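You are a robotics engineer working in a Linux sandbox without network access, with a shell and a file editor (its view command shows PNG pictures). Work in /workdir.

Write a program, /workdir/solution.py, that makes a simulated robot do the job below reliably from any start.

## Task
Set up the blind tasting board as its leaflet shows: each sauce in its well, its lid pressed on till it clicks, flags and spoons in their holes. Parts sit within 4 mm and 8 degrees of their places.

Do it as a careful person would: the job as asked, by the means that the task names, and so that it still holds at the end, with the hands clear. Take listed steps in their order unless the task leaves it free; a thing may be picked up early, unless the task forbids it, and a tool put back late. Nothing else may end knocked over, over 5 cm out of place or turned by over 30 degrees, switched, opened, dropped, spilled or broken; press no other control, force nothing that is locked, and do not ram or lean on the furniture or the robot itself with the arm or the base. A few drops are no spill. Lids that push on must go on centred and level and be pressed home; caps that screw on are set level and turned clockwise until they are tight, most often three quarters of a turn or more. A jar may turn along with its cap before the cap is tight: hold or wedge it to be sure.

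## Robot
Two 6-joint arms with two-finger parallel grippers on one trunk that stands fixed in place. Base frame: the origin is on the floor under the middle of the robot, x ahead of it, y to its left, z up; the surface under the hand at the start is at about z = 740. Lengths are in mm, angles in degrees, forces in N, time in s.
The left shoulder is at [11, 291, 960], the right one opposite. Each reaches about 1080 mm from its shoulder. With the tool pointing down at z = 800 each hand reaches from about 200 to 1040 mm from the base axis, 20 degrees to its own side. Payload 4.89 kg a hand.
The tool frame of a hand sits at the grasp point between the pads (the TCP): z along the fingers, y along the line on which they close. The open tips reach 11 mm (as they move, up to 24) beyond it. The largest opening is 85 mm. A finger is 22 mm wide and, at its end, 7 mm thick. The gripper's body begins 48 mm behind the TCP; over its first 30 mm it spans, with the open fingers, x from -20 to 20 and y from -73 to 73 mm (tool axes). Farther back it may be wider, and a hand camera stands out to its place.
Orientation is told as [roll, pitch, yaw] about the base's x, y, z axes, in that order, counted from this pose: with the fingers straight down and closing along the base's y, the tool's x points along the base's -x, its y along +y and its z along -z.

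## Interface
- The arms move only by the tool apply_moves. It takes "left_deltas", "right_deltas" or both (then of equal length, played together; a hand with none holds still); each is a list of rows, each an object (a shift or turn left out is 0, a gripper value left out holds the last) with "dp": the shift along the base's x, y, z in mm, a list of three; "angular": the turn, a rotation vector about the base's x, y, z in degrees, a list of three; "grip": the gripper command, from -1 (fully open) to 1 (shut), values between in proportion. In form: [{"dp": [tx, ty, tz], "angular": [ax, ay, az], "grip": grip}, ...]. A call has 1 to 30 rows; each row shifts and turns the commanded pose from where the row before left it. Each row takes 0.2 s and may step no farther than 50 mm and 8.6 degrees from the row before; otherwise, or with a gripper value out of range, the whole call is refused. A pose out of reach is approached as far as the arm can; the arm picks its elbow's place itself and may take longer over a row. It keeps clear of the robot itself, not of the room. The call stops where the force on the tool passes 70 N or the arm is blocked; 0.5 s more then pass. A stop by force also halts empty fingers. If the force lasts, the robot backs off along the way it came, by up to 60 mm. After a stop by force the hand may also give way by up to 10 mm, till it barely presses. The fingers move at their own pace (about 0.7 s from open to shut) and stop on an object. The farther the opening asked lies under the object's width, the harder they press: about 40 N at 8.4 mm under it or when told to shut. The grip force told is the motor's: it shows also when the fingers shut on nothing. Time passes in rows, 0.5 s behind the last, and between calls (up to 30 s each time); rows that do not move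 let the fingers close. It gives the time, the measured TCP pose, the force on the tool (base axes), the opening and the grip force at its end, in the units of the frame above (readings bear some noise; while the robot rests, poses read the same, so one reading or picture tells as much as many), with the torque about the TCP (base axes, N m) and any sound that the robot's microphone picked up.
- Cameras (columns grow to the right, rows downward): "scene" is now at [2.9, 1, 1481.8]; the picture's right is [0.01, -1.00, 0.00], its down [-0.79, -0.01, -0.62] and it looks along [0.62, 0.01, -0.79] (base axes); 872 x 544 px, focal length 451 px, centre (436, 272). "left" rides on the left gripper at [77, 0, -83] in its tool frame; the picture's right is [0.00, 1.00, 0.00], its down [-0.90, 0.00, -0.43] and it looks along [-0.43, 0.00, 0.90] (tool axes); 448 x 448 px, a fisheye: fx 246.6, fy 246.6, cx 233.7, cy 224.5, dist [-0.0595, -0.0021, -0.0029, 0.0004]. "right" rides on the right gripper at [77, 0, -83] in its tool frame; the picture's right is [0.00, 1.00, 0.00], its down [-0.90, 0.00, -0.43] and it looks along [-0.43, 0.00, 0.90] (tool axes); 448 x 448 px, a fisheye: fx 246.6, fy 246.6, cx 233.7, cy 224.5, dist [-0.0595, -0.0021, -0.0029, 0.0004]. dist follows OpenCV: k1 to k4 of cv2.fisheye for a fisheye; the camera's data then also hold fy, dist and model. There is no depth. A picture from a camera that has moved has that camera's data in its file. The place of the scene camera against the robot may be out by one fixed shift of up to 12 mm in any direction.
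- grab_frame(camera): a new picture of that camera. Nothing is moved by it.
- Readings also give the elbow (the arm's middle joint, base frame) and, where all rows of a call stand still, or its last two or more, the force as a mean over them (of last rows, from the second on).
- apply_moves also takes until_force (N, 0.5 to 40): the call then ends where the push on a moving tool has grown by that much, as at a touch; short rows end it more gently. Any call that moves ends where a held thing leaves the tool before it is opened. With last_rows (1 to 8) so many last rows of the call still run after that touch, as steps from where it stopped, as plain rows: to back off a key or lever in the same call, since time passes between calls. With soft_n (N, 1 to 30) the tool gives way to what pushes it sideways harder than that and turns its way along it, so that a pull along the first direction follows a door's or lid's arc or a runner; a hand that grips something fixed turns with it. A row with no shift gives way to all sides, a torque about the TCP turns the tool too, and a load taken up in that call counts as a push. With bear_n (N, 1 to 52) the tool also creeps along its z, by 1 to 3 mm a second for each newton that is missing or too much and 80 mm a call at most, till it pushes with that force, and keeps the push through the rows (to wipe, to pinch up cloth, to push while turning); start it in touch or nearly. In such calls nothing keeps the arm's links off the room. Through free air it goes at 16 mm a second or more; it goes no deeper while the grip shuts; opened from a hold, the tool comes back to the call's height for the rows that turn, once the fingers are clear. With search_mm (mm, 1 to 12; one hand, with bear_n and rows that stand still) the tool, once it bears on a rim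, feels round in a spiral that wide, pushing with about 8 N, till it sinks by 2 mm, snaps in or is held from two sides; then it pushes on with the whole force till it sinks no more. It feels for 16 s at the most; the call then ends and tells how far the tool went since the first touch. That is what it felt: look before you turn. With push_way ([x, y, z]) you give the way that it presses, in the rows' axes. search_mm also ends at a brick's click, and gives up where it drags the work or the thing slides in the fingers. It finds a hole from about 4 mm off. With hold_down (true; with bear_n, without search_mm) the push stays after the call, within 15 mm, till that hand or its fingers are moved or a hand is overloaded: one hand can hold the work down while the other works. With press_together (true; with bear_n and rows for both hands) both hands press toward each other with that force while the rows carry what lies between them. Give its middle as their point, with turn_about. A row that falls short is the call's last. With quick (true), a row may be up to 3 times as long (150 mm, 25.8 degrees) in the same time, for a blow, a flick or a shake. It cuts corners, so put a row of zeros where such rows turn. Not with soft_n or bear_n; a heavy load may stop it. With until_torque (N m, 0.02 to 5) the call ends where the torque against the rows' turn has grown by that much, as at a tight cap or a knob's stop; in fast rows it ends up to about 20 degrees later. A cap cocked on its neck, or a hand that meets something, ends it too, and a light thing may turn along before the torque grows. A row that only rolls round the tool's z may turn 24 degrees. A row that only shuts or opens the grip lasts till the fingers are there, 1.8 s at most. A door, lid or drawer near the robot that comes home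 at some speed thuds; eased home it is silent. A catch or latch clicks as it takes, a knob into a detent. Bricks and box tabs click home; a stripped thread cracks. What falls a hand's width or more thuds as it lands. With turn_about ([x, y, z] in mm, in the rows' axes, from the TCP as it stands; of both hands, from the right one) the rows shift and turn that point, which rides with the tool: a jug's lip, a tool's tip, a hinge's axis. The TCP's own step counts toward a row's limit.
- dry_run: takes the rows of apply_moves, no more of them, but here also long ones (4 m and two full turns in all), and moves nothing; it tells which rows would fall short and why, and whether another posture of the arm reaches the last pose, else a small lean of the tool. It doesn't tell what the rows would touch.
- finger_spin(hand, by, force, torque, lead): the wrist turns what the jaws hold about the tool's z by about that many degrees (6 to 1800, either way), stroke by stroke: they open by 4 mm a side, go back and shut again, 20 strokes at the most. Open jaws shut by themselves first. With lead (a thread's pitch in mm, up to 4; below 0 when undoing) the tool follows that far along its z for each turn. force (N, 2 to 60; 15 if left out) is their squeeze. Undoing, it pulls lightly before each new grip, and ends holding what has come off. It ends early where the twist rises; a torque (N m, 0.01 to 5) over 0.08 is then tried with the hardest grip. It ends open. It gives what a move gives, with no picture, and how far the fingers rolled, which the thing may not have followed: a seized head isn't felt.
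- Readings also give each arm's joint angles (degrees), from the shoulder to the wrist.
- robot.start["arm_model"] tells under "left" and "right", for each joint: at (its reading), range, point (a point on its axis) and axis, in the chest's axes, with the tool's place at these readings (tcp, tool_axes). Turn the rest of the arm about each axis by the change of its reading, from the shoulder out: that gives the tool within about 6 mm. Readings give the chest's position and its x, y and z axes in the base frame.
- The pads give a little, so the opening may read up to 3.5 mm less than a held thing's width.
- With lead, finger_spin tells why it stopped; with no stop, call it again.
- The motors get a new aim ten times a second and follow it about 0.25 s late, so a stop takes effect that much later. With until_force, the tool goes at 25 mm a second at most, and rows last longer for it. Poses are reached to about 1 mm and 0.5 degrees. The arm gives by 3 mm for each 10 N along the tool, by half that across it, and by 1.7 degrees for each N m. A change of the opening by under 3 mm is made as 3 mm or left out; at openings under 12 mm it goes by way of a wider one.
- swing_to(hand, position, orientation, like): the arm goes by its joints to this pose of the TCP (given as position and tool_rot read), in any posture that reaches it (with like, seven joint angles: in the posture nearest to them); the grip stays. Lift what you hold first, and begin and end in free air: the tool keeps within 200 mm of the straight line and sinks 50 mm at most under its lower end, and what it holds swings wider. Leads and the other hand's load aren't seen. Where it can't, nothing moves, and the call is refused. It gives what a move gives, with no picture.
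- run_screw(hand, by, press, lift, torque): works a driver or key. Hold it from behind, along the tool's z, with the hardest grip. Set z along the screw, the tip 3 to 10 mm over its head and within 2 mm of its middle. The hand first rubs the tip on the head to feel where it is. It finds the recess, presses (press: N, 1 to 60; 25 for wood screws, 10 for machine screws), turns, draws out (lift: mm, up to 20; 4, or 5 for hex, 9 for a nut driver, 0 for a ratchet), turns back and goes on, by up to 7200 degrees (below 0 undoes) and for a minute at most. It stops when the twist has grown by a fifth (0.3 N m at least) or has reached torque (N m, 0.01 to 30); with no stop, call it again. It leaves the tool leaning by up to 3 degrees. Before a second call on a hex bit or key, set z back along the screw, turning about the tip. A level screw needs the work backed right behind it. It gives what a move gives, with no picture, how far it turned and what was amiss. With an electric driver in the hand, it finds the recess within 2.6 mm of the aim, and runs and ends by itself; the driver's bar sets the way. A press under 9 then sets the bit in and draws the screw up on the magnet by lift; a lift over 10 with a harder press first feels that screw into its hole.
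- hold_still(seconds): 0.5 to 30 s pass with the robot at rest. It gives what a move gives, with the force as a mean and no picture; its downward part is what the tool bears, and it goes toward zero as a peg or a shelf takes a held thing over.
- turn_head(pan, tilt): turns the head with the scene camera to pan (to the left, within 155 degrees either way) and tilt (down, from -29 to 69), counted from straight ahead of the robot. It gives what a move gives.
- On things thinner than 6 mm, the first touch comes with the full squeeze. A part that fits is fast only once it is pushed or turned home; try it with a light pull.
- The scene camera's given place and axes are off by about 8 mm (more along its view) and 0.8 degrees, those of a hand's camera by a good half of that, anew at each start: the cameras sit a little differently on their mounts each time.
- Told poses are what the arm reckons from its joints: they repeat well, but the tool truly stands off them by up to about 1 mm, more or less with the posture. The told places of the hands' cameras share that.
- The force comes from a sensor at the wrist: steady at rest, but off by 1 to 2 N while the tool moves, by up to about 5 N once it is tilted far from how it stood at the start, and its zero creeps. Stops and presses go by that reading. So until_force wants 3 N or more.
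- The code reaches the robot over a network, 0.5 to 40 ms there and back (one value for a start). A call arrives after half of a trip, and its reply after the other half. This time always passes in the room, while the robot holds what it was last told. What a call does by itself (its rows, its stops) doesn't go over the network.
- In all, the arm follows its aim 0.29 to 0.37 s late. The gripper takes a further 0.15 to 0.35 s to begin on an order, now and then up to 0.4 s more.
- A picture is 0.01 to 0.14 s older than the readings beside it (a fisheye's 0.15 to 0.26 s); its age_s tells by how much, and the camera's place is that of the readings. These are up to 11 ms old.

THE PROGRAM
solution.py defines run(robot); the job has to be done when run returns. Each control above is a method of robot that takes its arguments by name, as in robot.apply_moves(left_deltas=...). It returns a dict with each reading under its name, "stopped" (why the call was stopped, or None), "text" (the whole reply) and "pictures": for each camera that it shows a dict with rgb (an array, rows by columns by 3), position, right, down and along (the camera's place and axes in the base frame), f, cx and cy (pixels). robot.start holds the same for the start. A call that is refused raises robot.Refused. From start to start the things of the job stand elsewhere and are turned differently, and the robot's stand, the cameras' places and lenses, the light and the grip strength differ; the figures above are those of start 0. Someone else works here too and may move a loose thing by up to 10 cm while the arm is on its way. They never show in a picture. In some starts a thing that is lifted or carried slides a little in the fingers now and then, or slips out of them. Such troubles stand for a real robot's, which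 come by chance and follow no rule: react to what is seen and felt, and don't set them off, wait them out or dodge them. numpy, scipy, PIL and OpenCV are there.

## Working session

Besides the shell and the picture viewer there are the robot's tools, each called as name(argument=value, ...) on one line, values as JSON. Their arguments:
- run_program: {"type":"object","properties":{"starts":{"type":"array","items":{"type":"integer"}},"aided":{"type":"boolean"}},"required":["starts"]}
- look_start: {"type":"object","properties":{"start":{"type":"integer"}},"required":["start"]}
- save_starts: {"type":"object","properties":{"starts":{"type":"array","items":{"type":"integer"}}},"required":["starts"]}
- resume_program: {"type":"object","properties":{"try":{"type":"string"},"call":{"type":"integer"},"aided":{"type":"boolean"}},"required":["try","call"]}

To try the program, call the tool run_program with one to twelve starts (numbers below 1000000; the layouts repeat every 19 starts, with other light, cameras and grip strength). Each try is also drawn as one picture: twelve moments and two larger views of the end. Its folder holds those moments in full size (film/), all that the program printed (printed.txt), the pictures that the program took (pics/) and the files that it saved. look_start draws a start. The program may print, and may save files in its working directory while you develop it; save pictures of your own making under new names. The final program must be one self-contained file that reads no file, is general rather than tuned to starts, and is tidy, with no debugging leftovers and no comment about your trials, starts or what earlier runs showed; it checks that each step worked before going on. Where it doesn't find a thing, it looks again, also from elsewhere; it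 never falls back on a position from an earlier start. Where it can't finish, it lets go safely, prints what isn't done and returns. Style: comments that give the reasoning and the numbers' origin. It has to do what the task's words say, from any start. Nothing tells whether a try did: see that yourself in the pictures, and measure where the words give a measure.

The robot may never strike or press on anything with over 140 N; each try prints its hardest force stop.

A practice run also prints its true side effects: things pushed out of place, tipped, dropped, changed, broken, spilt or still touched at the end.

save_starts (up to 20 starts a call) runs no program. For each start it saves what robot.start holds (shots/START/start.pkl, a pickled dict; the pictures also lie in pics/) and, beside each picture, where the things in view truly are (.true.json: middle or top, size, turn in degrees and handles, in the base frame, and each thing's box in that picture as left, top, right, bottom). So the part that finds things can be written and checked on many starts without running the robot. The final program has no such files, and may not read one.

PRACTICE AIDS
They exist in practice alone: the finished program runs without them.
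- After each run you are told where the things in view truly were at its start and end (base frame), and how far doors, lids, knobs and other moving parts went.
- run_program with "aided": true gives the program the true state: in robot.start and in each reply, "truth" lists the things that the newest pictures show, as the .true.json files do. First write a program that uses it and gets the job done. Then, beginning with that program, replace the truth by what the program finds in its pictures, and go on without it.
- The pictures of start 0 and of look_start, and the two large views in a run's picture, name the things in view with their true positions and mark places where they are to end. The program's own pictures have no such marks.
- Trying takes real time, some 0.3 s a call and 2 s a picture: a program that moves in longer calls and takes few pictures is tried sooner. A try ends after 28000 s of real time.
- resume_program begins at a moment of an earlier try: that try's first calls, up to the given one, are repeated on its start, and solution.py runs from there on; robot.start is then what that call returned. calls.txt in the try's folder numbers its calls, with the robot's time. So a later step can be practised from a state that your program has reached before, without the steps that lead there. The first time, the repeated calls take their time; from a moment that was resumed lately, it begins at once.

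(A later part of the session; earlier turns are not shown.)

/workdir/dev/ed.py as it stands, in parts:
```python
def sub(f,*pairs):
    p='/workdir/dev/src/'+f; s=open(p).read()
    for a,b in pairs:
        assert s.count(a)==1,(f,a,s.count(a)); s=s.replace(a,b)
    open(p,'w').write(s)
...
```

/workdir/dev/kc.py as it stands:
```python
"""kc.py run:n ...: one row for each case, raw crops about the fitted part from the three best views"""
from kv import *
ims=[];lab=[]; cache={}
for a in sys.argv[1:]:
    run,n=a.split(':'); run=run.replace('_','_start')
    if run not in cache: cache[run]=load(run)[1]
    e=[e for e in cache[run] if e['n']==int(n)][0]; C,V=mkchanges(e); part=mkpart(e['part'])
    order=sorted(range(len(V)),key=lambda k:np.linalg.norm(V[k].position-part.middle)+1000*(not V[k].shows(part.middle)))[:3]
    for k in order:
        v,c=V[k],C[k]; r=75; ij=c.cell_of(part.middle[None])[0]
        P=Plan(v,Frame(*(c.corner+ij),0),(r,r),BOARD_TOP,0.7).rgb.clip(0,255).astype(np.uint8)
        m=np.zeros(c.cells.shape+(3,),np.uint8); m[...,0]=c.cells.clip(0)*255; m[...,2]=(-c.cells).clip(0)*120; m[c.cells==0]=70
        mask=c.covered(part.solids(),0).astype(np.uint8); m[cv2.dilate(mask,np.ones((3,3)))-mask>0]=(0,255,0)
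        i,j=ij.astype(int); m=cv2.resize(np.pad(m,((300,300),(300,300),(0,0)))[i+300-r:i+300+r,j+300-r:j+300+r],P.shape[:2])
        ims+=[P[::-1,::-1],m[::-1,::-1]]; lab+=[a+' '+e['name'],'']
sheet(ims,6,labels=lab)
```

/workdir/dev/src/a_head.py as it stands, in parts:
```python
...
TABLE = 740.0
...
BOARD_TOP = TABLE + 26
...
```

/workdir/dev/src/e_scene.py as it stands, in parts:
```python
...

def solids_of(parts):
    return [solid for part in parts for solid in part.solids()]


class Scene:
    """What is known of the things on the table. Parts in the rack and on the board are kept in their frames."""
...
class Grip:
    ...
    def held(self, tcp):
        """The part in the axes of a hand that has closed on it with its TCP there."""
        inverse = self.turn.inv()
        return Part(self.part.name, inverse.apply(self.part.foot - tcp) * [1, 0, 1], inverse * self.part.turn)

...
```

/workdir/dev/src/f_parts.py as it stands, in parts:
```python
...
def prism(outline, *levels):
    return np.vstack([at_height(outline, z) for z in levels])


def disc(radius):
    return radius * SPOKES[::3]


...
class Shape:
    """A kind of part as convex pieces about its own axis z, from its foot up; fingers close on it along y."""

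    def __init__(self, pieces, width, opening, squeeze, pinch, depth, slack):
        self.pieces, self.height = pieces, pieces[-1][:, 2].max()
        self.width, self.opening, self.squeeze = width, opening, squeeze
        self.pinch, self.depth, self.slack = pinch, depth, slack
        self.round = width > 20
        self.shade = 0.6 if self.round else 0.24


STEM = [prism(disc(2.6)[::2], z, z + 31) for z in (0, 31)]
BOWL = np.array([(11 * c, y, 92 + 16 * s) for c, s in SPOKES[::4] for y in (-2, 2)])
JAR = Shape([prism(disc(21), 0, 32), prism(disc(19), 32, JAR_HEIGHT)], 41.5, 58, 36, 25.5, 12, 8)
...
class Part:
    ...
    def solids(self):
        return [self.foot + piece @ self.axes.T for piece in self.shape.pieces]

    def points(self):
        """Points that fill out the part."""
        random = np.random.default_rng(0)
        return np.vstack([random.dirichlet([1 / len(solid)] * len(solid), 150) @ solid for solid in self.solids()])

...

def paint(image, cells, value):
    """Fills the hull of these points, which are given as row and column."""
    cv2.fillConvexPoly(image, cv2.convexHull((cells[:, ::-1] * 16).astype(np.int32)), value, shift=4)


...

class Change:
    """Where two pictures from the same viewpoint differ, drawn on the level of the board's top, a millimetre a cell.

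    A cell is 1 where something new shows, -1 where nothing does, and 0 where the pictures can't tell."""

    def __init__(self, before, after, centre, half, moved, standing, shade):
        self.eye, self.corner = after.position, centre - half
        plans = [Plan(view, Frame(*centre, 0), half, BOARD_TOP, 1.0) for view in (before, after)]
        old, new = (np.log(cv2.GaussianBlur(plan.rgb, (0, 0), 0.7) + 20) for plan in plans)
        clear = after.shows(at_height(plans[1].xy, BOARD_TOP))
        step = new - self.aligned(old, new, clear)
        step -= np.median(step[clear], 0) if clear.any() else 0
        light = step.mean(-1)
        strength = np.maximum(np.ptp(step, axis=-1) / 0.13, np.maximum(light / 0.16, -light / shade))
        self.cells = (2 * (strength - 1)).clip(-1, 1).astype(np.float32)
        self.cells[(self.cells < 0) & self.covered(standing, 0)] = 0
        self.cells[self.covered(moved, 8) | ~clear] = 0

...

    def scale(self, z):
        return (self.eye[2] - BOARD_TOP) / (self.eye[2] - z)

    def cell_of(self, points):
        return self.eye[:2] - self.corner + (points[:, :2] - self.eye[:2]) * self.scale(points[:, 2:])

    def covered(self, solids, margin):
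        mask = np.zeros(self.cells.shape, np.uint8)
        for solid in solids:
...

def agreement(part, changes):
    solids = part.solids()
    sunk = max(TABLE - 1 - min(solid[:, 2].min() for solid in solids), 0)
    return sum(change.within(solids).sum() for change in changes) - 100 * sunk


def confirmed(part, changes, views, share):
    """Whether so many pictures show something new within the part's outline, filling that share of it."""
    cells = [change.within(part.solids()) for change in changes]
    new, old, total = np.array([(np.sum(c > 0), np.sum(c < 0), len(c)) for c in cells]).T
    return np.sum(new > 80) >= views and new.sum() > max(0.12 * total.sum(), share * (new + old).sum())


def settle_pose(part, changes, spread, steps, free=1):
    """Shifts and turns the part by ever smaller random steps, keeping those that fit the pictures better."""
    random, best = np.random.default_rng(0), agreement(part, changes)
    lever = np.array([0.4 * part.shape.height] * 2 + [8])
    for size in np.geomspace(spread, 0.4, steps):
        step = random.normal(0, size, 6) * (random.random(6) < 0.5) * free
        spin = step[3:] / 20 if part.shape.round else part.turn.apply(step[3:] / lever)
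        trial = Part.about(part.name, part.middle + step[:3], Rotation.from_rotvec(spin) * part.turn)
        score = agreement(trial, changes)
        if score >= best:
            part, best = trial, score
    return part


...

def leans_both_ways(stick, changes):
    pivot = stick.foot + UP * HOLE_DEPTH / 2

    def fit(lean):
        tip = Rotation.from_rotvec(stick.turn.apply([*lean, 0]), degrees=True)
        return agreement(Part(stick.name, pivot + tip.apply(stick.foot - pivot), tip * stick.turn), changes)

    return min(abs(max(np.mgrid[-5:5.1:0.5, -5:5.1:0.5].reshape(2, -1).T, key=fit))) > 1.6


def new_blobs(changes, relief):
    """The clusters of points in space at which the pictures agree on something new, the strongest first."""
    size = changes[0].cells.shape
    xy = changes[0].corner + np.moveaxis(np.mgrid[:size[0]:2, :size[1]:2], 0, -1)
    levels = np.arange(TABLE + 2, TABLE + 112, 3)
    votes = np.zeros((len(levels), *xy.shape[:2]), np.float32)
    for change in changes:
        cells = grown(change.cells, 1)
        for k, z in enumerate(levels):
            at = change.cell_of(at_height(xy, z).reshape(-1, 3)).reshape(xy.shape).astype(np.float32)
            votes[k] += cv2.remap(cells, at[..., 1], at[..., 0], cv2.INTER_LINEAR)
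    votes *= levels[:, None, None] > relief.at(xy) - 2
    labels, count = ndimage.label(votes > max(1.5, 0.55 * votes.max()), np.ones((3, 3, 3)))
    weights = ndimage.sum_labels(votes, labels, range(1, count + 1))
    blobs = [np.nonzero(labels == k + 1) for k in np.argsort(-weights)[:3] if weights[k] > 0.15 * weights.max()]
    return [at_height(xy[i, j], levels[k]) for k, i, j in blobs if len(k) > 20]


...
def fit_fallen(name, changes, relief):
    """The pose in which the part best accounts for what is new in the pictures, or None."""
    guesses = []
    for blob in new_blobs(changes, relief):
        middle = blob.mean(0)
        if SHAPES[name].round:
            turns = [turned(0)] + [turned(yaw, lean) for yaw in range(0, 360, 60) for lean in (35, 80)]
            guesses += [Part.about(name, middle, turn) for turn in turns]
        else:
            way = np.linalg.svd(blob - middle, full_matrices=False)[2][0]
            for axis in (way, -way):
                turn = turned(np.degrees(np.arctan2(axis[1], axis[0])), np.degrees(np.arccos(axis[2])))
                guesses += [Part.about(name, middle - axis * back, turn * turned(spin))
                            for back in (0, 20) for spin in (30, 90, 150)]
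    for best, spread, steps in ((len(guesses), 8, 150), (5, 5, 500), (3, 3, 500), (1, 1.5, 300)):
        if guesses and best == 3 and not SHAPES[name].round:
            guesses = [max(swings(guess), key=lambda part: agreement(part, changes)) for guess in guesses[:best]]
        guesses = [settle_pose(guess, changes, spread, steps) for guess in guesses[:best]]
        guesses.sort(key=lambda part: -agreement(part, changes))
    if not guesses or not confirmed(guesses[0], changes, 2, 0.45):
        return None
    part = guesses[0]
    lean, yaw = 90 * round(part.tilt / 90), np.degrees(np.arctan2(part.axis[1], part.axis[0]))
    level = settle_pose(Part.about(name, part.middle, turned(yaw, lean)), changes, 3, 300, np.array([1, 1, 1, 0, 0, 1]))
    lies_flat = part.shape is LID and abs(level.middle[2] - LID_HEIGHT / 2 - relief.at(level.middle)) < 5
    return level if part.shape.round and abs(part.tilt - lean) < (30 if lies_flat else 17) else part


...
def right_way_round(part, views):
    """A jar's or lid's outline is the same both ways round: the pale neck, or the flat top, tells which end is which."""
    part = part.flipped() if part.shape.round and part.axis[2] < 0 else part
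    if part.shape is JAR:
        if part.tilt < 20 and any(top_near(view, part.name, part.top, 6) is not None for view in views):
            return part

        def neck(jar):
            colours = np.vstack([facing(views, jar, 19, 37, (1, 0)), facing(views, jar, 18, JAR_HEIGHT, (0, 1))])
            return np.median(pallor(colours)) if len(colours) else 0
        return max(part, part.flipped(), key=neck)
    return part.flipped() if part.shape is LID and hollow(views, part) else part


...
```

```bash
cd /workdir/dev; cat src/i_run.py src/x_hook.py; cat build.sh
```

```text
    def rescue(self, part, place):
        """Takes up a part that lies askew; if the grip doesn't let it go in upright, the other hand takes it over."""
        def effort(arm):
            return arm.distance(part.middle) + 10 * max(self.other(arm).distance(place.foot) - FAR_REACH, 0)

        for arm in sorted(self.arms, key=effort):
            self.use(arm)
            grip = self.choose_grip(part, 55)
            if grip:
                break
        else:
            if not self.drag_clear(part):
                self.make_room(part)
            raise Setback("it lies out of reach")
        self.approach(grip)
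        self.take(grip)
        note("rescued", arm.gap, arm.held.foot)
        self.draw_out()
        arm.move(arm.position + 25 * (part.axis if part.tilt < 20 else UP), step=5)
        if grip.passable:
            self.hand_over()
        if part.shape.round or not (grip.ready or grip.passable):
            raise Setback("it has to be put down and taken anew")

    def draw_out(self):
        """Draws the load aside from under any flag's plate: lifted straight up, it would hook that flag out."""
        arm, solids = self.arm, self.scene.solids()
        load = arm.load.points() + UP * 5
        above = Relief([solid for solid in solids if solid[:, 2].min() > max(load[:, 2].max(), LID_ON_JAR)], 8)
        beside = Relief([solid for solid in solids if solid[:, 2].min() <= load[:, 2].max()], 2)
        points = np.vstack([load, arm.point(hand_points(arm.gap)) + UP * 5])

        def trouble(shift):
            sweep = points + np.linspace(0, shift, 6)[:, None]
            return np.sum(beside.at(sweep) > sweep[..., 2]) + np.linalg.norm(shift)

        shifts = [s for size in range(8, 50, 8) for s in at_height(size * SPOKES[::2], 0) if above.overlap(load + s) < 0]
        if shifts and above.overlap(load) > 0:
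            note("drawn out", min(shifts, key=trouble))
            arm.move(arm.position + UP * 5)
            arm.feel(arm.position + min(shifts, key=trouble), force=8)

    def drag_clear(self, part):
        """Slides a part that no grip reaches, under the shut fingertips, to the nearest spot where one does."""
        board, solids, head = self.scene.board, self.scene.solids(), part.solids()[-1]
        relief = Relief(solids, 2)
        core = 0.6 * head + 0.4 * head.mean(0) + UP * 3
        tip, hand = at_height(head.mean(0), head[:, 2].max()), hand_points(0) + UP * tip_reach(0)
        turns = [turned(board.yaw + yaw, lean) for lean in (0, -5, 5, -15, 15) for yaw in (0, -90, 90)]
        for shift in (at_height(size * way, 0) for size in range(20, 230, 25) for way in SPOKES @ board.axes):
            steps = np.linspace(0, shift, 25)[:, None]
            if relief.overlap(core + steps[2:]) > 0 or relief.overlap(part.middle + UP * 3 + steps[-1]) > 0:
                continue
            turn = next((turn for turn in turns if relief.overlap(tip + turn.apply(hand) + steps) < 0), None)
            if turn is not None and any(ranked_grips(Part(part.name, part.foot + shift, part.turn), solids, 20, None)):
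                break
        else:
            return False
        tcp = tip + turn.apply(UP) * tip_reach(0)
        shift *= 1 + 10 / np.linalg.norm(shift)
        note("drag", shift, tilt_and_yaw(turn))
        arm = self.arm_for(tcp, tcp + shift)
        arm.grip(0)
        arm.travel(tcp + UP * 15, turn, HOVER)
        arm.lower(tcp[2] - 8, step=2)
        note("   touched", arm.position[2] - tcp[2])
        arm.go(arm.position - UP)
        arm.feel(arm.position + shift, force=15)
        arm.rise(HOVER)
        return True

    def make_room(self, part):
        """Takes the placed stick that stands nearest to the part's stem back to the rack, to be set again later."""
        scene = self.scene

        def distance(other, frame):
            return np.linalg.norm((other.placed(frame).foot - part.foot - 30 * part.axis)[:2])

        def frees(stick):
            return any(ranked_grips(part, differing(scene.solids(), stick.placed(scene.board).solids()), 55, None))

        near = [p for p in scene.done if not p.shape.round and distance(p, scene.board) < 90]
        if not near:
            return
        stick = min(near, key=lambda p: (not frees(p), distance(p, scene.board)))
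        taken = [p.foot[:2] for p in (*scene.racked, self.slot) if p]
        slot = min((Part(stick.name, [*ab, RACK_FLOOR], turned(90)) for ab in RACK_SLOTS
                    if not any(np.allclose(ab, other) for other in taken)), key=lambda p: distance(p, scene.rack))
        place = slot.placed(scene.rack)
        arm = self.arm_for(part.foot, place.foot)
        self.tried = self.tried[:1]
        self.pinch(stick.placed(scene.board))
        arm.rise(arm.position[2] + 30, step=6)
        scene.done.remove(stick)
        self.todo.insert(0, stick)
        turn = self.facing_stick(place).turn
        self.carry(place.foot - turn.apply(arm.held.foot), turn)
        self.seat(place)
        scene.racked.append(slot)
        note("made room", stick.name)

    def straighten(self, goal):
        """A falling part may have spun a placed stick in its round hole: a pinch puts it back in line."""
        place = goal.placed(self.scene.board)
        arm = self.arm_for(place.foot)
        self.pinch(place)
        arm.move(arm.position, self.facing_stick(place).turn)
        note("straightened", goal.name, arm.gap)
        arm.let_go()
        arm.back_off(30)
        if goal.shape is SPOON:
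            self.stand_up(place)

    def meetings(self):
        """Ways for the other hand to take the load over, each with a cost: its grip in the holding hand's axes,
        and the turn of the holding hand at which both lean alike to their own sides."""
        giver, shape = self.arm, self.arm.held.shape
        own, fingers = KDTree(hand_points(shape.width + 14)), hand_points(max(shape.opening, 44))
        for spin in range(0, 360, 15 if shape.round else 180):
            for lean in (0, -15, 15, -30, 30):
                grip = Grip(giver.held, spin, lean, opening=max(shape.opening, 44))
                if not -0.88 < grip.way[2] < 0.5:
                    continue
                sweep = grip.tcp + grip.turn.apply(fingers) + grip.way * np.array([0, 25, 60])[:, None, None]
                room = own.query(sweep.reshape(-1, 3))[0].min()
                across, up = (v / np.linalg.norm(v) for v in ((UP - grip.way) * giver.outward, UP + grip.way))
                turn = Rotation.from_matrix([np.cross(across, up), across, up])
                twist = max(abs(tilt_and_yaw(t)[2]) for t in (turn, turn * grip.turn))
                if room > 4 and twist < 125:
                    yield abs(lean) / 3 + max(twist - 90, 0) / 3 - min(room, 14), grip, turn

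    def hand_over(self):
        giver, taker = self.arm, self.other(self.arm)
        meeting = np.array([max(self.scene.board.xy[0], 450), 0, LOOKOUT])
        for cost, grip, turn in sorted(self.meetings(), key=lambda way: way[0])[:12]:
            tcp = meeting + turn.apply(grip.tcp)
            if (giver.can_reach([meeting], turn)
                    and taker.can_reach([tcp + turn.apply(grip.way) * STAND_OFF, tcp], turn * grip.turn)):
                break
        else:
            raise Setback("the hands cannot meet")
        note("meet", cost, tilt_and_yaw(turn), tilt_and_yaw(turn * grip.turn))
        giver.travel(meeting, turn, HOVER)
        tcp, turn = giver.point(grip.tcp), giver.turn * grip.turn
        taker.grip(grip.opening)
        taker.move(tcp + turn.apply(UP) * STAND_OFF, turn)
        giver.play([{}])
        if not taker.feel(tcp, step=5, force=5):
            raise Setback("the hands touched")
        taker.take(grip.held(grip.tcp), grip.widest)
        note("taken over", taker.gap, taker.reading[taker.side + "_force"])
        giver.let_go()
        giver.back_off(90)
        self.use(taker)
        taker.play([{}])

    def put_down(self):
        """Sets the load down on bare table: a jar or lid upright if the grip allows, a stick as flat as it can."""
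        arm, board = self.arm, self.scene.board
        outline, yaws = arm.outline(), (0, 90, -90)
        if arm.held.shape.round:
            lean = arm.lean if abs(arm.lean) < 51 else 0
        else:
            lean, yaws = np.clip(arm.lean + (-90 if arm.lean > 5 else 90), -60, 60), (90, -90)
        for margin in (35, 20, 8):
            relief = Relief(self.scene.solids(), margin)
            for ab in FREE_SPOTS:
                for turn in (turned(board.yaw + yaw, lean) for yaw in yaws):
                    points = turn.apply(outline)
                    tcp = at_height(board.world(ab) - turn.apply(arm.held.middle)[:2], TABLE - points[:, 2].min())
                    if (relief.overlap(tcp + points) < 0.1 and NEAR_REACH < arm.distance(tcp) < FAR_REACH - 60
                            and arm.can_reach([at_height(tcp, HOVER), tcp], turn)):
                        self.carry(tcp, turn)
                        arm.lower(tcp[2] - 10, step=3)
                        note("put down", ab, margin, arm.position[2] - tcp[2])
                        arm.let_go()
                        return
        raise Setback("there is no room to put it down")

    def get_clear(self):
        """After a setback: leaves both hands empty and well over the table."""
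        for arm in sorted(self.arms, key=lambda arm: bool(arm.held)):
            if arm.held:
                self.use(arm).go(arm.position + UP * 25, step=6)
                self.put_down()
            if not arm.parked:
                arm.back_off(60)
                arm.go(at_height(arm.position, max(HOVER, arm.position[2])))

    def place(self, goal):
        """Gets one part from wherever it is to its place on the board."""
        scene = self.scene
        if goal.shape is LID:
            jars = [p for p in scene.done if p.shape is JAR and np.linalg.norm((p.foot - goal.foot)[:2]) < 10]
            if not jars:
                raise Setback("its jar is not in its well")
            goal = Part("lid", at_height(jars[0].foot, goal.foot[2]))
        place = goal.placed(scene.board)
        part = self.locate(goal.name, self.wary) if self.astray else None
        self.wary = self.astray and not part
        if part:
            self.jolted = [p for p in scene.done if not p.shape.round]
            if part.near(place, 8):
                self.arm_for(place.foot)
                if not part.shape.round:
                    self.straighten(goal)
                if self.finish(goal):
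                    return
            self.rescue(part, place)
        else:
            if self.astray and self.slot:
                scene.racked.insert(0, self.slot)
                self.slot = None
            (self.pick_round if goal.shape.round else self.pick_stick)(place)
            self.wary = False
        self.insert(goal)
        if not self.finish(goal):
            raise Setback("it is not seen to be in its place")

    def trouble_with(self, step, *args):
        try:
            step(*args)
        except (Setback, self.robot.Refused) as setback:
            note("SETBACK", step.__name__, args and args[0].name, str(setback))
            return str(setback)
        return None

    def attempt(self, step, *args):
        """Tries a step till it works; gives the last reason if it never does."""
        self.astray, self.wary, self.tried, self.slot = False, False, [], None
        for arm in self.arms:
            arm.clicked = False
        for _ in range(12):
            reason = self.trouble_with(step, *args)
            if not reason:
                break
            if self.trouble_with(self.get_clear) and self.trouble_with(self.get_clear):
                self.trouble_with(self.abandon)
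        return reason

    def abandon(self):
        """The last resort: lowers the load where it is till it touches, and lets go."""
        for arm in self.arms:
            if arm.held:
                arm.lower(TABLE + tip_reach(0))
                arm.let_go()
        self.get_clear()

    def park(self):
        for arm in self.arms:
            arm.park()


def run(robot):
    steps = {Part(sauce, [*ab, WELL_FLOOR]): f"the {sauce} jar" for sauce, ab in WELLS.items()}
    steps |= {Part("lid", [*ab, LID_ON_JAR - LID_HEIGHT]): f"the lid of the {sauce} jar" for sauce, ab in WELLS.items()}
    steps |= {Part(colour, [*ab, HOLE_FLOOR], turned(90)): f"the {colour} flag" for colour, ab in FLAG_HOLES.items()}
    steps |= {Part("spoon", [*ab, HOLE_FLOOR], turned(90)): f"the {row} spoon"
              for row, ab in zip(("back", "front"), SPOON_HOLES)}
    job = Job(robot)
    if reason := job.attempt(job.get_bearings):
        print("Nothing is done:", reason)
    else:
        job.todo = list(steps)
    while job.todo:
        goal = job.todo.pop(0)
        note("=====", steps[goal])
        if reason := job.attempt(job.place, goal):
            print(f"Not done: {steps[goal]}: {reason}")
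    for goal in job.jolted:
        if goal in job.scene.done and (reason := job.attempt(job.straighten, goal)):
            print(f"Not checked for its turn: {steps[goal]}: {reason}")
    job.attempt(job.park)


import pickle, sys, traceback
_LOG, _KEEP, _NOTES, _N = [], [], open('notes.txt', 'w'), [0]
np.set_printoptions(precision=2, suppress=True, linewidth=250)
def note(*a):
    print(f'[{_N[0]}]', *[round(float(x), 2) if isinstance(x, (float, np.floating)) else x for x in a], file=_NOTES, flush=True)
def _pp(p): return p and (p.name, p.foot, p.turn.as_quat())
def _vv(v): return (v.picture, v.mount_, v.white_, v.truth_)
def keep(tag, name, job, views, part, extra):
    sc = job.scene
    T = {}
    for vs in views.values():
        for v in vs:
            for t in v.truth_ or []: T[t['name'], tuple(t['centre'])] = t
    key = {'lid': 'lid', 'spoon': 'spoon'}.get(name, name)
    near = sorted((t for t in T.values() if key in t['name']), key=lambda t: np.linalg.norm(np.array(t['centre']) - (part.middle if part else 0)))
    note(tag, name, part and (part.middle, 'tilt', round(part.tilt), 'axis', part.axis), 'extra', extra if tag == 'stands' else [p.middle for p in extra],
         'TRUTH', [(t['centre'], t['tilt'], t['yaw']) for t in near[:1 if part else 6]])
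    _KEEP.append(dict(n=_N[0], tag=tag, name=name, part=_pp(part), board=(*sc.board.xy, sc.board.yaw), solids=sc.solids(), standing=sc.standing(), truth=list(T.values()),
                      arms=[dict(side=a.side, old=[_vv(v) for v in a.backdrop.views], new=[_vv(v) for v in vs], solids=a.backdrop.solids) for a, vs in views.items()]))
_look, _run, _play = Arm.look, run, Arm.play
class _Proxy:
    def __init__(s, r): s._r = r; s.start = r.start; s.Refused = r.Refused; s.truth = None
    def __getattr__(s, k):
        f = getattr(s._r, k)
        def g(**kw):
            _N[0] += 1; r = f(**kw)
            if k == 'grab_frame': s.truth = r.get('truth')
            st = r.get('stopped')
            if st and 'as much as was asked' not in st: note('STOP', st[:140])
            if r.get('heard') and 'snap' not in str(r.get('heard')): note('HEARD', r['heard'])
            return r
        return g
def _spy(self):
    v = _look(self); fr = sys._getframe(1)
    v.mount_, v.white_, v.truth_ = self.mount.copy(), self.white.copy(), self.robot.truth
    _LOG.append(dict(n=_N[0], tag=fr.f_code.co_name + '<' + fr.f_back.f_code.co_name, pic=v.picture, mount=v.mount_, white=v.white_, side=self.side,
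                     pos=self.position, rot=self.turn.as_rotvec(degrees=True), gap=self.gap, truth=self.robot.truth))
    return v
Arm.look = _spy
# forced drops: _DROP = share of the parts dropped once, by kind
_D = dict(armed=False, rows=0, rng=None)
_attempt = Job.attempt
def _att(self, step, *args):
    _D['armed'] = False
    if step.__name__ == 'place':
        kind = 'jar' if args[0].shape is JAR else 'lid' if args[0].shape is LID else 'stick'
        _D['armed'] = _D['rng'].random() < _DROP.get(kind, 0); _D['rows'] = _D['rng'].integers(1, 46 if kind == 'stick' else 32)
    return _attempt(self, step, *args)
Job.attempt = _att
def _drop(self, rows, **o):
    if self.held and _D['armed'] and not o.get('bear_n'):
        if _D['rows'] < len(rows):
            k = _D['rows']; _D['armed'] = False; sh = self.held.shape
            g = lambda gap: float(np.clip(1 - gap / 42.6, -1, 1))
            rows = [dict(r) for r in rows]; rows[k]['grip'] = g(sh.width + 9)
            self.reading = self.robot.apply_moves(**{self.side + '_deltas': rows}, **o)
            note('FORCED DROP', self.held.name, 'row', k, 'of', len(rows), 'end', self.load.foot)
            self.robot.hold_still(seconds=1); self.opening = self.gap; self.let_go()
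            raise Setback('it slipped out of the fingers')
        _D['rows'] -= len(rows)
    return _play(self, rows, **o)
Arm.play = _drop
def run(robot):
    p = _Proxy(robot); _D['rng'] = np.random.default_rng(int(abs(robot.start['left_position'][0] * 1000 + robot.start['pictures']['scene']['rgb'].sum())) + _SEED)
    try:
        _run(p)
        _LOG.append(dict(n=_N[0], tag='end', pic=robot.grab_frame(camera='scene')['pictures']['scene'], side='scene'))
    except Exception:
        note(traceback.format_exc()); raise
    finally:
        pickle.dump((_LOG, _KEEP), open('log.pkl', 'wb'))
# build.sh ['{"jar":.5}' [seed]]
cd /workdir/dev/src
cat a_head.py c_round.py d_rack.py f_parts.py b_arm.py e_scene.py g_sight.py h_job.py i_run.py > ../core.py
(cat ../core.py x_hook.py; echo "_DROP, _SEED = ${1:-{\}}, ${2:-0}") > /workdir/solution.py
python -m py_compile /workdir/solution.py && tail -1 /workdir/solution.py
```

```bash
cd /workdir/dev; cat > c2.py <<'EOF'
from ed import *
f='f_parts.py'
sub(f,
('''    """A kind of part as convex pieces about its own axis z, from its foot up; fingers close on it along y."""
''','''    """A kind of part as convex pieces about its own axis z, from its foot up; fingers close on it along y.

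    width: what the gap reads when it is held.  opening, squeeze: the gaps asked for on the way in and to hold it.
    pinch: how far over its foot the pads close.  depth: how far behind that spot the TCP stays, as the pads reach on.
    slack: by how much the hand may stop short of that and still hold it.
    shade: by how much (as a log) it has to darken a picture to count; a jar's or lid's own shadow must not."""
'''),
('''STEM = [prism(disc(2.6)[::2], z, z + 31) for z in (0, 31)]
''','''# A jar is held by its shoulder and a lid by its rim, both some 6 mm under their width, which is short of the full
# squeeze. A flag is held by its plate and a spoon by its bowl: flat faces fix their turn, as a round stem would not.
STEM = [prism(disc(2.6)[::2], z, z + 31) for z in (0, 31)]
'''),
('''def paint(image, cells, value):''','''def solids_of(parts):
    return [solid for part in parts for solid in part.solids()]


def paint(image, cells, value):'''),
('''class Change:
''','''# ---- Finding a part that has fallen ----

class Change:
'''),
('''    A cell is 1 where something new shows, -1 where nothing does, and 0 where the pictures can't tell."""
''','''    A cell is 1 where something new shows, -1 where nothing does, and 0 where the pictures can't tell: behind known
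    things that are standing, where known things have moved, and behind the fingers."""
'''),
('''        step -= np.median(step[clear], 0) if clear.any() else 0
        light = step.mean(-1)
''','''        step -= np.median(step[clear], 0) if clear.any() else 0  # the exposure may differ between the two
        light = step.mean(-1)
        # New is what changes the colour by 13 %, lightens by 16 % or darkens by shade: all beyond the cameras' grain.
'''),
('''    def scale(self, z):
        return (self.eye[2] - BOARD_TOP) / (self.eye[2] - z)

    def cell_of(self, points):
        return self.eye[:2] - self.corner + (points[:, :2] - self.eye[:2]) * self.scale(points[:, 2:])
''','''    def cell_of(self, points):
        """The cells that lie in line with these points, as seen from the camera."""
        scale = (self.eye[2] - BOARD_TOP) / (self.eye[2] - points[:, 2:])
        return self.eye[:2] - self.corner + (points[:, :2] - self.eye[:2]) * scale
'''),
('''def agreement(part, changes):
''','''def agreement(part, changes):
    """How much that is new the part's outline takes in, less what is not new, and less much for sinking in the table."""
'''.replace(", and less much for sinking in the table"," and a fine for sinking in the table")),
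('''    """Whether so many pictures show something new within the part's outline, filling that share of it."""
''','''    """Whether so many pictures show something new within the part's outline, filling that share of its open area.

    The least area asked of a picture, 80 square mm, is half a stem: specks and shimmering edges stay under it."""
'''),
('''    lever = np.array([0.4 * part.shape.height] * 2 + [8])
''','''    lever = np.array([0.4 * part.shape.height] * 2 + [8])  # so that a turn moves the outline as far as a shift does
'''),
('''def leans_both_ways(stick, changes):
''','''def leans_both_ways(stick, changes):
    """Whether a spoon has tipped toward a corner of its hole, the one way in which its top can stray by 4 mm."""
'''),
('''    """The clusters of points in space at which the pictures agree on something new, the strongest first."""
''','''    """The clusters of points in space at which two or more pictures agree on something new, the strongest first."""
'''),
('''    levels = np.arange(TABLE + 2, TABLE + 112, 3)
''','''    levels = np.arange(TABLE + 2, TABLE + 112, 3)  # up to the top of a standing spoon
'''),
('''    for best, spread, steps in ((len(guesses), 8, 150), (5, 5, 500), (3, 3, 500), (1, 1.5, 300)):
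''','''    # Ever fewer guesses are refined ever more finely.
    for best, spread, steps in ((len(guesses), 8, 150), (5, 5, 500), (3, 3, 500), (1, 1.5, 300)):
'''),
('''    part = guesses[0]
    lean, yaw =''','''    # A round part's outline tells its tilt only roughly, but it mostly stands or lies: near that, take it to do so.
    part = guesses[0]
    lean, yaw ='''),
('''    """A jar's or lid's outline is the same both ways round: the pale neck, or the flat top, tells which end is which."""
''','''    """A jar's or lid's outline is alike both ways round: the pale neck, or the flat top, tells which end is which."""
'''),
)
sub('e_scene.py',('''def solids_of(parts):
    return [solid for part in parts for solid in part.solids()]


''',''))
EOF
python c2.py; grep -n "scale(" src/*.py t_*.py kv.py kc.py | head; bash build.sh; awk 'length>120{print FILENAME": "FNR": "length}' src/[a-i]_*.py
```

```text
_DROP, _SEED = {}, 0
src/b_arm.py: 23: 121
src/b_arm.py: 84: 121
src/e_scene.py: 11: 121
src/g_sight.py: 167: 122
src/h_job.py: 24: 165
src/i_run.py: 38: 121
```

```bash
cd /workdir/dev; cat src/c_round.py src/d_rack.py; cat t_off.py | head -30
```

```text
# ---- Finding jars and lids ----

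def around(view, centre, radii):
    """Colours on circles about a point: one row for each spoke, one column for each radius."""
    return view.sample(at_height(np.add(centre[:2], SPOKES[:, None] * np.array(radii, float)[:, None]), centre[2]))


def fit_circle(view, centre, radius, feature):
    """Fits a level circle to where the feature rises outward. Gives its middle, radius and the share of it seen."""
    circle, z = np.array([*centre[:2], radius], float), centre[2]
    for reach in (4.0, 2.5, 2.0):
        radii = circle[2] + np.arange(-reach - 1, reach + 1.1, 0.25)
        profiles = feature(around(view, [*circle[:2], z], radii))
        profiles = (np.roll(profiles, 1, 0) + 2 * profiles + np.roll(profiles, -1, 0)) / 4
        slope = np.gradient(cv2.GaussianBlur(profiles, (9, 1), 2), axis=1)[:, 4:-4].clip(1e-5)
        weight = (slope / slope.max(1, keepdims=True)) ** 6  # a soft maximum, finer than the sampling
        edge = circle[:2] + SPOKES * (weight @ radii[4:-4] / weight.sum(1))[:, None]
        sharp = (slope.max(1) / np.median(slope.max(1))).clip(0, 1)

        def errors(c):
            return np.append((np.linalg.norm(edge - c[:2], axis=1) - c[2]) * sharp, 0.3 * (c[2] - radius))

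        circle = least_squares(errors, circle, loss="cauchy", f_scale=0.5).x
    seen = np.mean((abs(errors(circle)[:-1]) < sharp) & (sharp > 0.3))
    return np.array([*circle[:2], z]), circle[2], seen


def fit_top(view, centre, name):
    """Fits a lid's edge or a jar's mouth. White plastic has more blue than wood or any sauce but mayonnaise."""
    if name == "lid":
        return fit_circle(view, centre, LID_RADIUS, lambda rgb: -rgb[..., 2])
    return fit_circle(view, centre, JAR_MOUTH, pallor if name == "mayonnaise" else lambda rgb: rgb[..., 2])


def sauce_in(view, centre):
    """The sauce that shows about this point, or None. The limits lie midway between the sauces' own colours."""
    colours = around(view, centre, [4, 7, 10, 12]).reshape(-1, 3)
    colour = np.median(colours[pallor(colours) <= np.median(pallor(colours))], 0)  # the paler half may be glare
    red, green = colour[:2] - colour[2]
    if max(red, green) < 12:
        return None
    if pallor(colour) > 0.66:
        return "mayonnaise" if 0.65 < hue(colour) < 1.05 and colour[0] > 70 else None
    if hue(colour) > 1.15:
        return "relish"
    if hue(colour) > 0.6:
        return "mustard"
    if hue(colour) < 0.14:
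        return "ketchup"
    return "barbecue" if red < 68 else "burger sauce"


def bright_rings(view, frame, half, z, radius):
    """The middles of white rings of that radius at that height: the spots that are worth a closer look."""
    plan = Plan(view, frame, np.add(half, 30), z, 1.5)
    r = np.hypot(*np.mgrid[-20:21, -20:21]) * plan.step - radius
    blue = np.log(plan.rgb[..., 2] + 10)
    score = mean_under(blue, abs(r) < 1.6) - mean_under(blue, abs(r - 6.5) < 2)
    peaks = (score > 0.22) & (score == cv2.dilate(score, np.ones((15, 15))))
    return at_height(plan.xy[20:-20, 20:-20][peaks[20:-20, 20:-20]], z)


def jar_at(view, guess):
    """The sauce and the middle of the mouth of an open jar near this point, or None."""
    sauce = sauce_in(view, guess)
    if sauce is None:
        return None
    centre, radius, seen = fit_top(view, guess, sauce)
    inside, neck = pallor(around(view, centre, [12, 18])).T
    ring = np.median(neck - inside) / max(1 - np.median(inside), 0.1)
    if (seen > 0.55 and abs(radius - JAR_MOUTH) < 1.8 and sauce_in(view, centre) == sauce
            and np.median(neck) > 0.68 and ring > (0.15 if sauce == "mayonnaise" else 0.4)):
        return sauce, centre
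    return None


def lid_at(view, guess):
    """The name and the middle of an evenly white disc of a lid's size near this point, or None."""
    if np.percentile(pallor(around(view, guess, [0, 6, 12, 17])), 10) < 0.85:
        return None
    centre, radius, seen = fit_top(view, guess, "lid")
    top = around(view, centre, [0, 6, 12, 19])
    if seen > 0.6 and abs(radius - LID_RADIUS) < 1.5 and np.percentile(top, 5) > 0.6 * np.median(top) > 50:
        return "lid", centre
    return None


def top_near(view, name, top, reach):
    """The middle of the top of such a jar or lid, if one shows within that reach of this point."""
    found = (lid_at if name == "lid" else jar_at)(view, top)
    return found[1] if found and found[0] == name and np.linalg.norm(found[1] - top) < reach else None


def find_parts(view, frame, half):
    """Name and top of each open jar and lid that stands on the table in this area."""
    jars = [jar_at(view, p) for p in bright_rings(view, frame, half, TABLE + JAR_HEIGHT, 18)]
    lids = [lid_at(view, p) for p in bright_rings(view, frame, half, TABLE + LID_HEIGHT, 20)]
    # A white disc counts only with wood about it, which leaves out the print on the leaflets.
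    return ([jar for jar in jars if jar]
            + [lid for lid in lids if lid and np.mean(pallor(around(view, lid[1], [34])) < 0.72) > 0.4])


def clutter(view, xy):
    """A map about xy, 2 mm a cell, of all that is neither bare wood nor the narrow black tape on the table."""
    plan = Plan(view, Frame(*xy, 0), (130, 130), TABLE + 15, 2.0)
    rgb = cv2.GaussianBlur(plan.rgb, (0, 0), 0.8)
    wood = (hue(rgb) > 0.42) & (hue(rgb) < 0.72) & (pallor(rgb) > 0.36) & (pallor(rgb) < 0.74)
    dark = ((rgb.max(-1) < 75) & ~wood).astype(np.uint8)
    tape = dark - cv2.morphologyEx(dark, cv2.MORPH_OPEN, cv2.getStructuringElement(cv2.MORPH_ELLIPSE, (13, 13)))
    other = cv2.morphologyEx((~wood & (tape == 0)).astype(np.uint8), cv2.MORPH_OPEN, np.ones((3, 3)))
    return cv2.GaussianBlur(other.astype(np.float32), (0, 0), 2.5)


# ---- Finding the rack ----

def find_rack(view, frame, half):
    """The rack's rough pose: a bar that is redder and darker than the table. None if there is none."""
    # The template reaches 200 mm (80 cells) from the rack's middle.
    plan = Plan(view, frame, np.add(half, 200), RACK_TOP - 12, 2.5)
    rgb = plan.rgb
    brown = (hue(rgb) > 0.05) & (hue(rgb) < 0.43) & (pallor(rgb) < 0.82) & (rgb[..., 0] > rgb[..., 1])
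    features = brown.astype(np.float32), -np.log(rgb[..., 1] + 4)
    offsets = np.moveaxis(np.mgrid[-80:81, -80:81], 0, -1) * plan.step
    best = (0.0, None)
    for yaw in range(-36, 37, 2):
        ab = Frame(0, 0, yaw).local(offsets)
        redder, darker = (stands_out(feature, ab, RACK_OUTLINE, 12).clip(0) for feature in features)
        score = (redder * darker)[80:-80, 80:-80]
        i, j = np.unravel_index(score.argmax(), score.shape)
        if score[i, j] > best[0]:
            best = score[i, j], Frame(*plan.xy[i + 80, j + 80], frame.yaw + yaw)
    return best[1] if best[0] > 0.06 else None


def fit_outline(view, rack):
    """Fits the rack's top edges, and its foot on the sides that face the camera.

    Gives its pose and how many edge points agree with that: at the back, the front and the two ends."""
    start, half = rack, RACK_OUTLINE[1::2]
    for reach in (9, 5, 3):
        across, edges = np.arange(-reach - 1.5, reach + 1.6, 0.5), []
        for axis, count in ((0, 24), (1, 5)):
            for sign in (-1, 1):
                out, along = np.eye(2)[axis] * sign, np.eye(2)[1 - axis]
                z = TABLE if rack.local(view.position) @ out > half[axis] else RACK_TOP
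                for t in np.linspace(-1, 1, count) * (half[1 - axis] - 6):
                    ab = out * half[axis] + (t + np.arange(-2, 3))[:, None, None] * along + across[:, None] * out
                    rgb = view.sample(at_height(rack.world(ab), z)).mean(0)
                    slope = np.gradient(cv2.GaussianBlur(rgb[None, :, 1], (7, 1), 1.5)[0])[3:-3]
                    k = slope.argmax()
                    # A step from brown to wood; white and grey belong to a flag, a spoon or a lid.
                    if slope[k] > 0.012 * rgb[k + 3, 1] and pallor(rgb[[k, k + 6]]).max() < 0.8:
                        weight = (slope.clip(0) / slope[k]) ** 6
                        edges.append([*rack.world(ab[2, 3:-3].T @ weight / weight.sum()), *out, half[axis]])
        edges = np.array(edges).reshape(-1, 5)

        def errors(p):
            off = (Frame(*p).local(edges[:, :2]) * edges[:, 2:4]).sum(1) - edges[:, 4]
            return np.append(off, 0.02 * (p - [*start.xy, start.yaw]))

        fit = least_squares(errors, [*rack.xy, rack.yaw], loss="cauchy", f_scale=0.7)
        rack = Frame(*fit.x)
    good = abs(fit.fun[:-3]) < 1.2
    return rack, [np.sum(good & (edges[:, 2:4] == out).all(1)) for out in ((1, 0), (-1, 0), (0, 1), (0, -1))]


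def fit_rack(view, rough):
    """The rack's pose, or None. Only its short ends tell where it stands lengthwise, so both have to be found."""
    fits = [fit_outline(view, Frame(*rough.world((0, b)), rough.yaw)) for b in (0, -12, 12)]
    rack, sides = max(fits, key=lambda fit: min(fit[1][2:]) + sum(fit[1][2:]))
    return rack if min(sides[:2]) >= 6 and sum(sides[:2]) >= 20 and min(sides[2:]) >= 2 else None


def plate_colour(view, rack, slot):
    """The colour where a flag in this slot would have the middle of its plate's front."""
    b, z = np.meshgrid(np.arange(-9.0, 10), RACK_FLOOR + np.arange(66.0, 82))
    points = at_height(rack.world(np.add(slot, np.stack([0 * b - 2, b], -1))), z)
    return np.median(view.sample(points).reshape(-1, 3), 0)


def colour_distance(one, other):
    """Brightness counts for a quarter only, as it goes with the light that falls on the plate."""
    ratio = np.log(np.add(one, 4) / np.add(other, 4))
    return np.linalg.norm(ratio - 0.75 * ratio.mean())
from t_loc import *
import collections
np.set_printoptions(precision=1,suppress=True,linewidth=200)
out=collections.defaultdict(list)
for d in sorted(glob.glob('/workdir/runs/'+sys.argv[1])):
    run=os.path.basename(d); f=f'keeps/{run}.pkl'
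    if not os.path.exists(f): pickle.dump(load(run)[1],open(f,'wb'))
    for e in pickle.load(open(f,'rb')):
        if e['tag']!='stands': continue
        p=mkpart(e['part']); T=[t for t in e['truth'] if e['name'] in t['name']]
        if not T: continue
        t=min(T,key=lambda t:np.linalg.norm(t['centre']-p.middle)); b=Frame(*e['board'])
        J=[x for x in e['truth'] if 'sample' in x['name'] and 'lid' not in x['name']]
        corr=np.mean([b.local(x['centre'])-min(map(np.array,WELLS.values()),key=lambda w:np.linalg.norm(w-b.local(x['centre']))) for x in J],0) if J else 0
        ab=b.local(t['centre'])-corr; o=ab-min(SMALL_HOLES,key=lambda h:np.linalg.norm(h-ab))
        out['spoon' if e['name']=='spoon' else 'flag'].append((*o,np.hypot(*o),t['tilt'],t['yaw']))
        if e['name']=='spoon': print(run[-2:],e['n'],o,round(np.hypot(*o),1),t['tilt'],t['yaw'],t['foot_top_z'],corr)
F=np.array(out['flag']); print(len(F),np.percentile(F[:,2],[10,50,90,100]),collections.Counter(F[:,3]),F[:,:2].mean(0))
```

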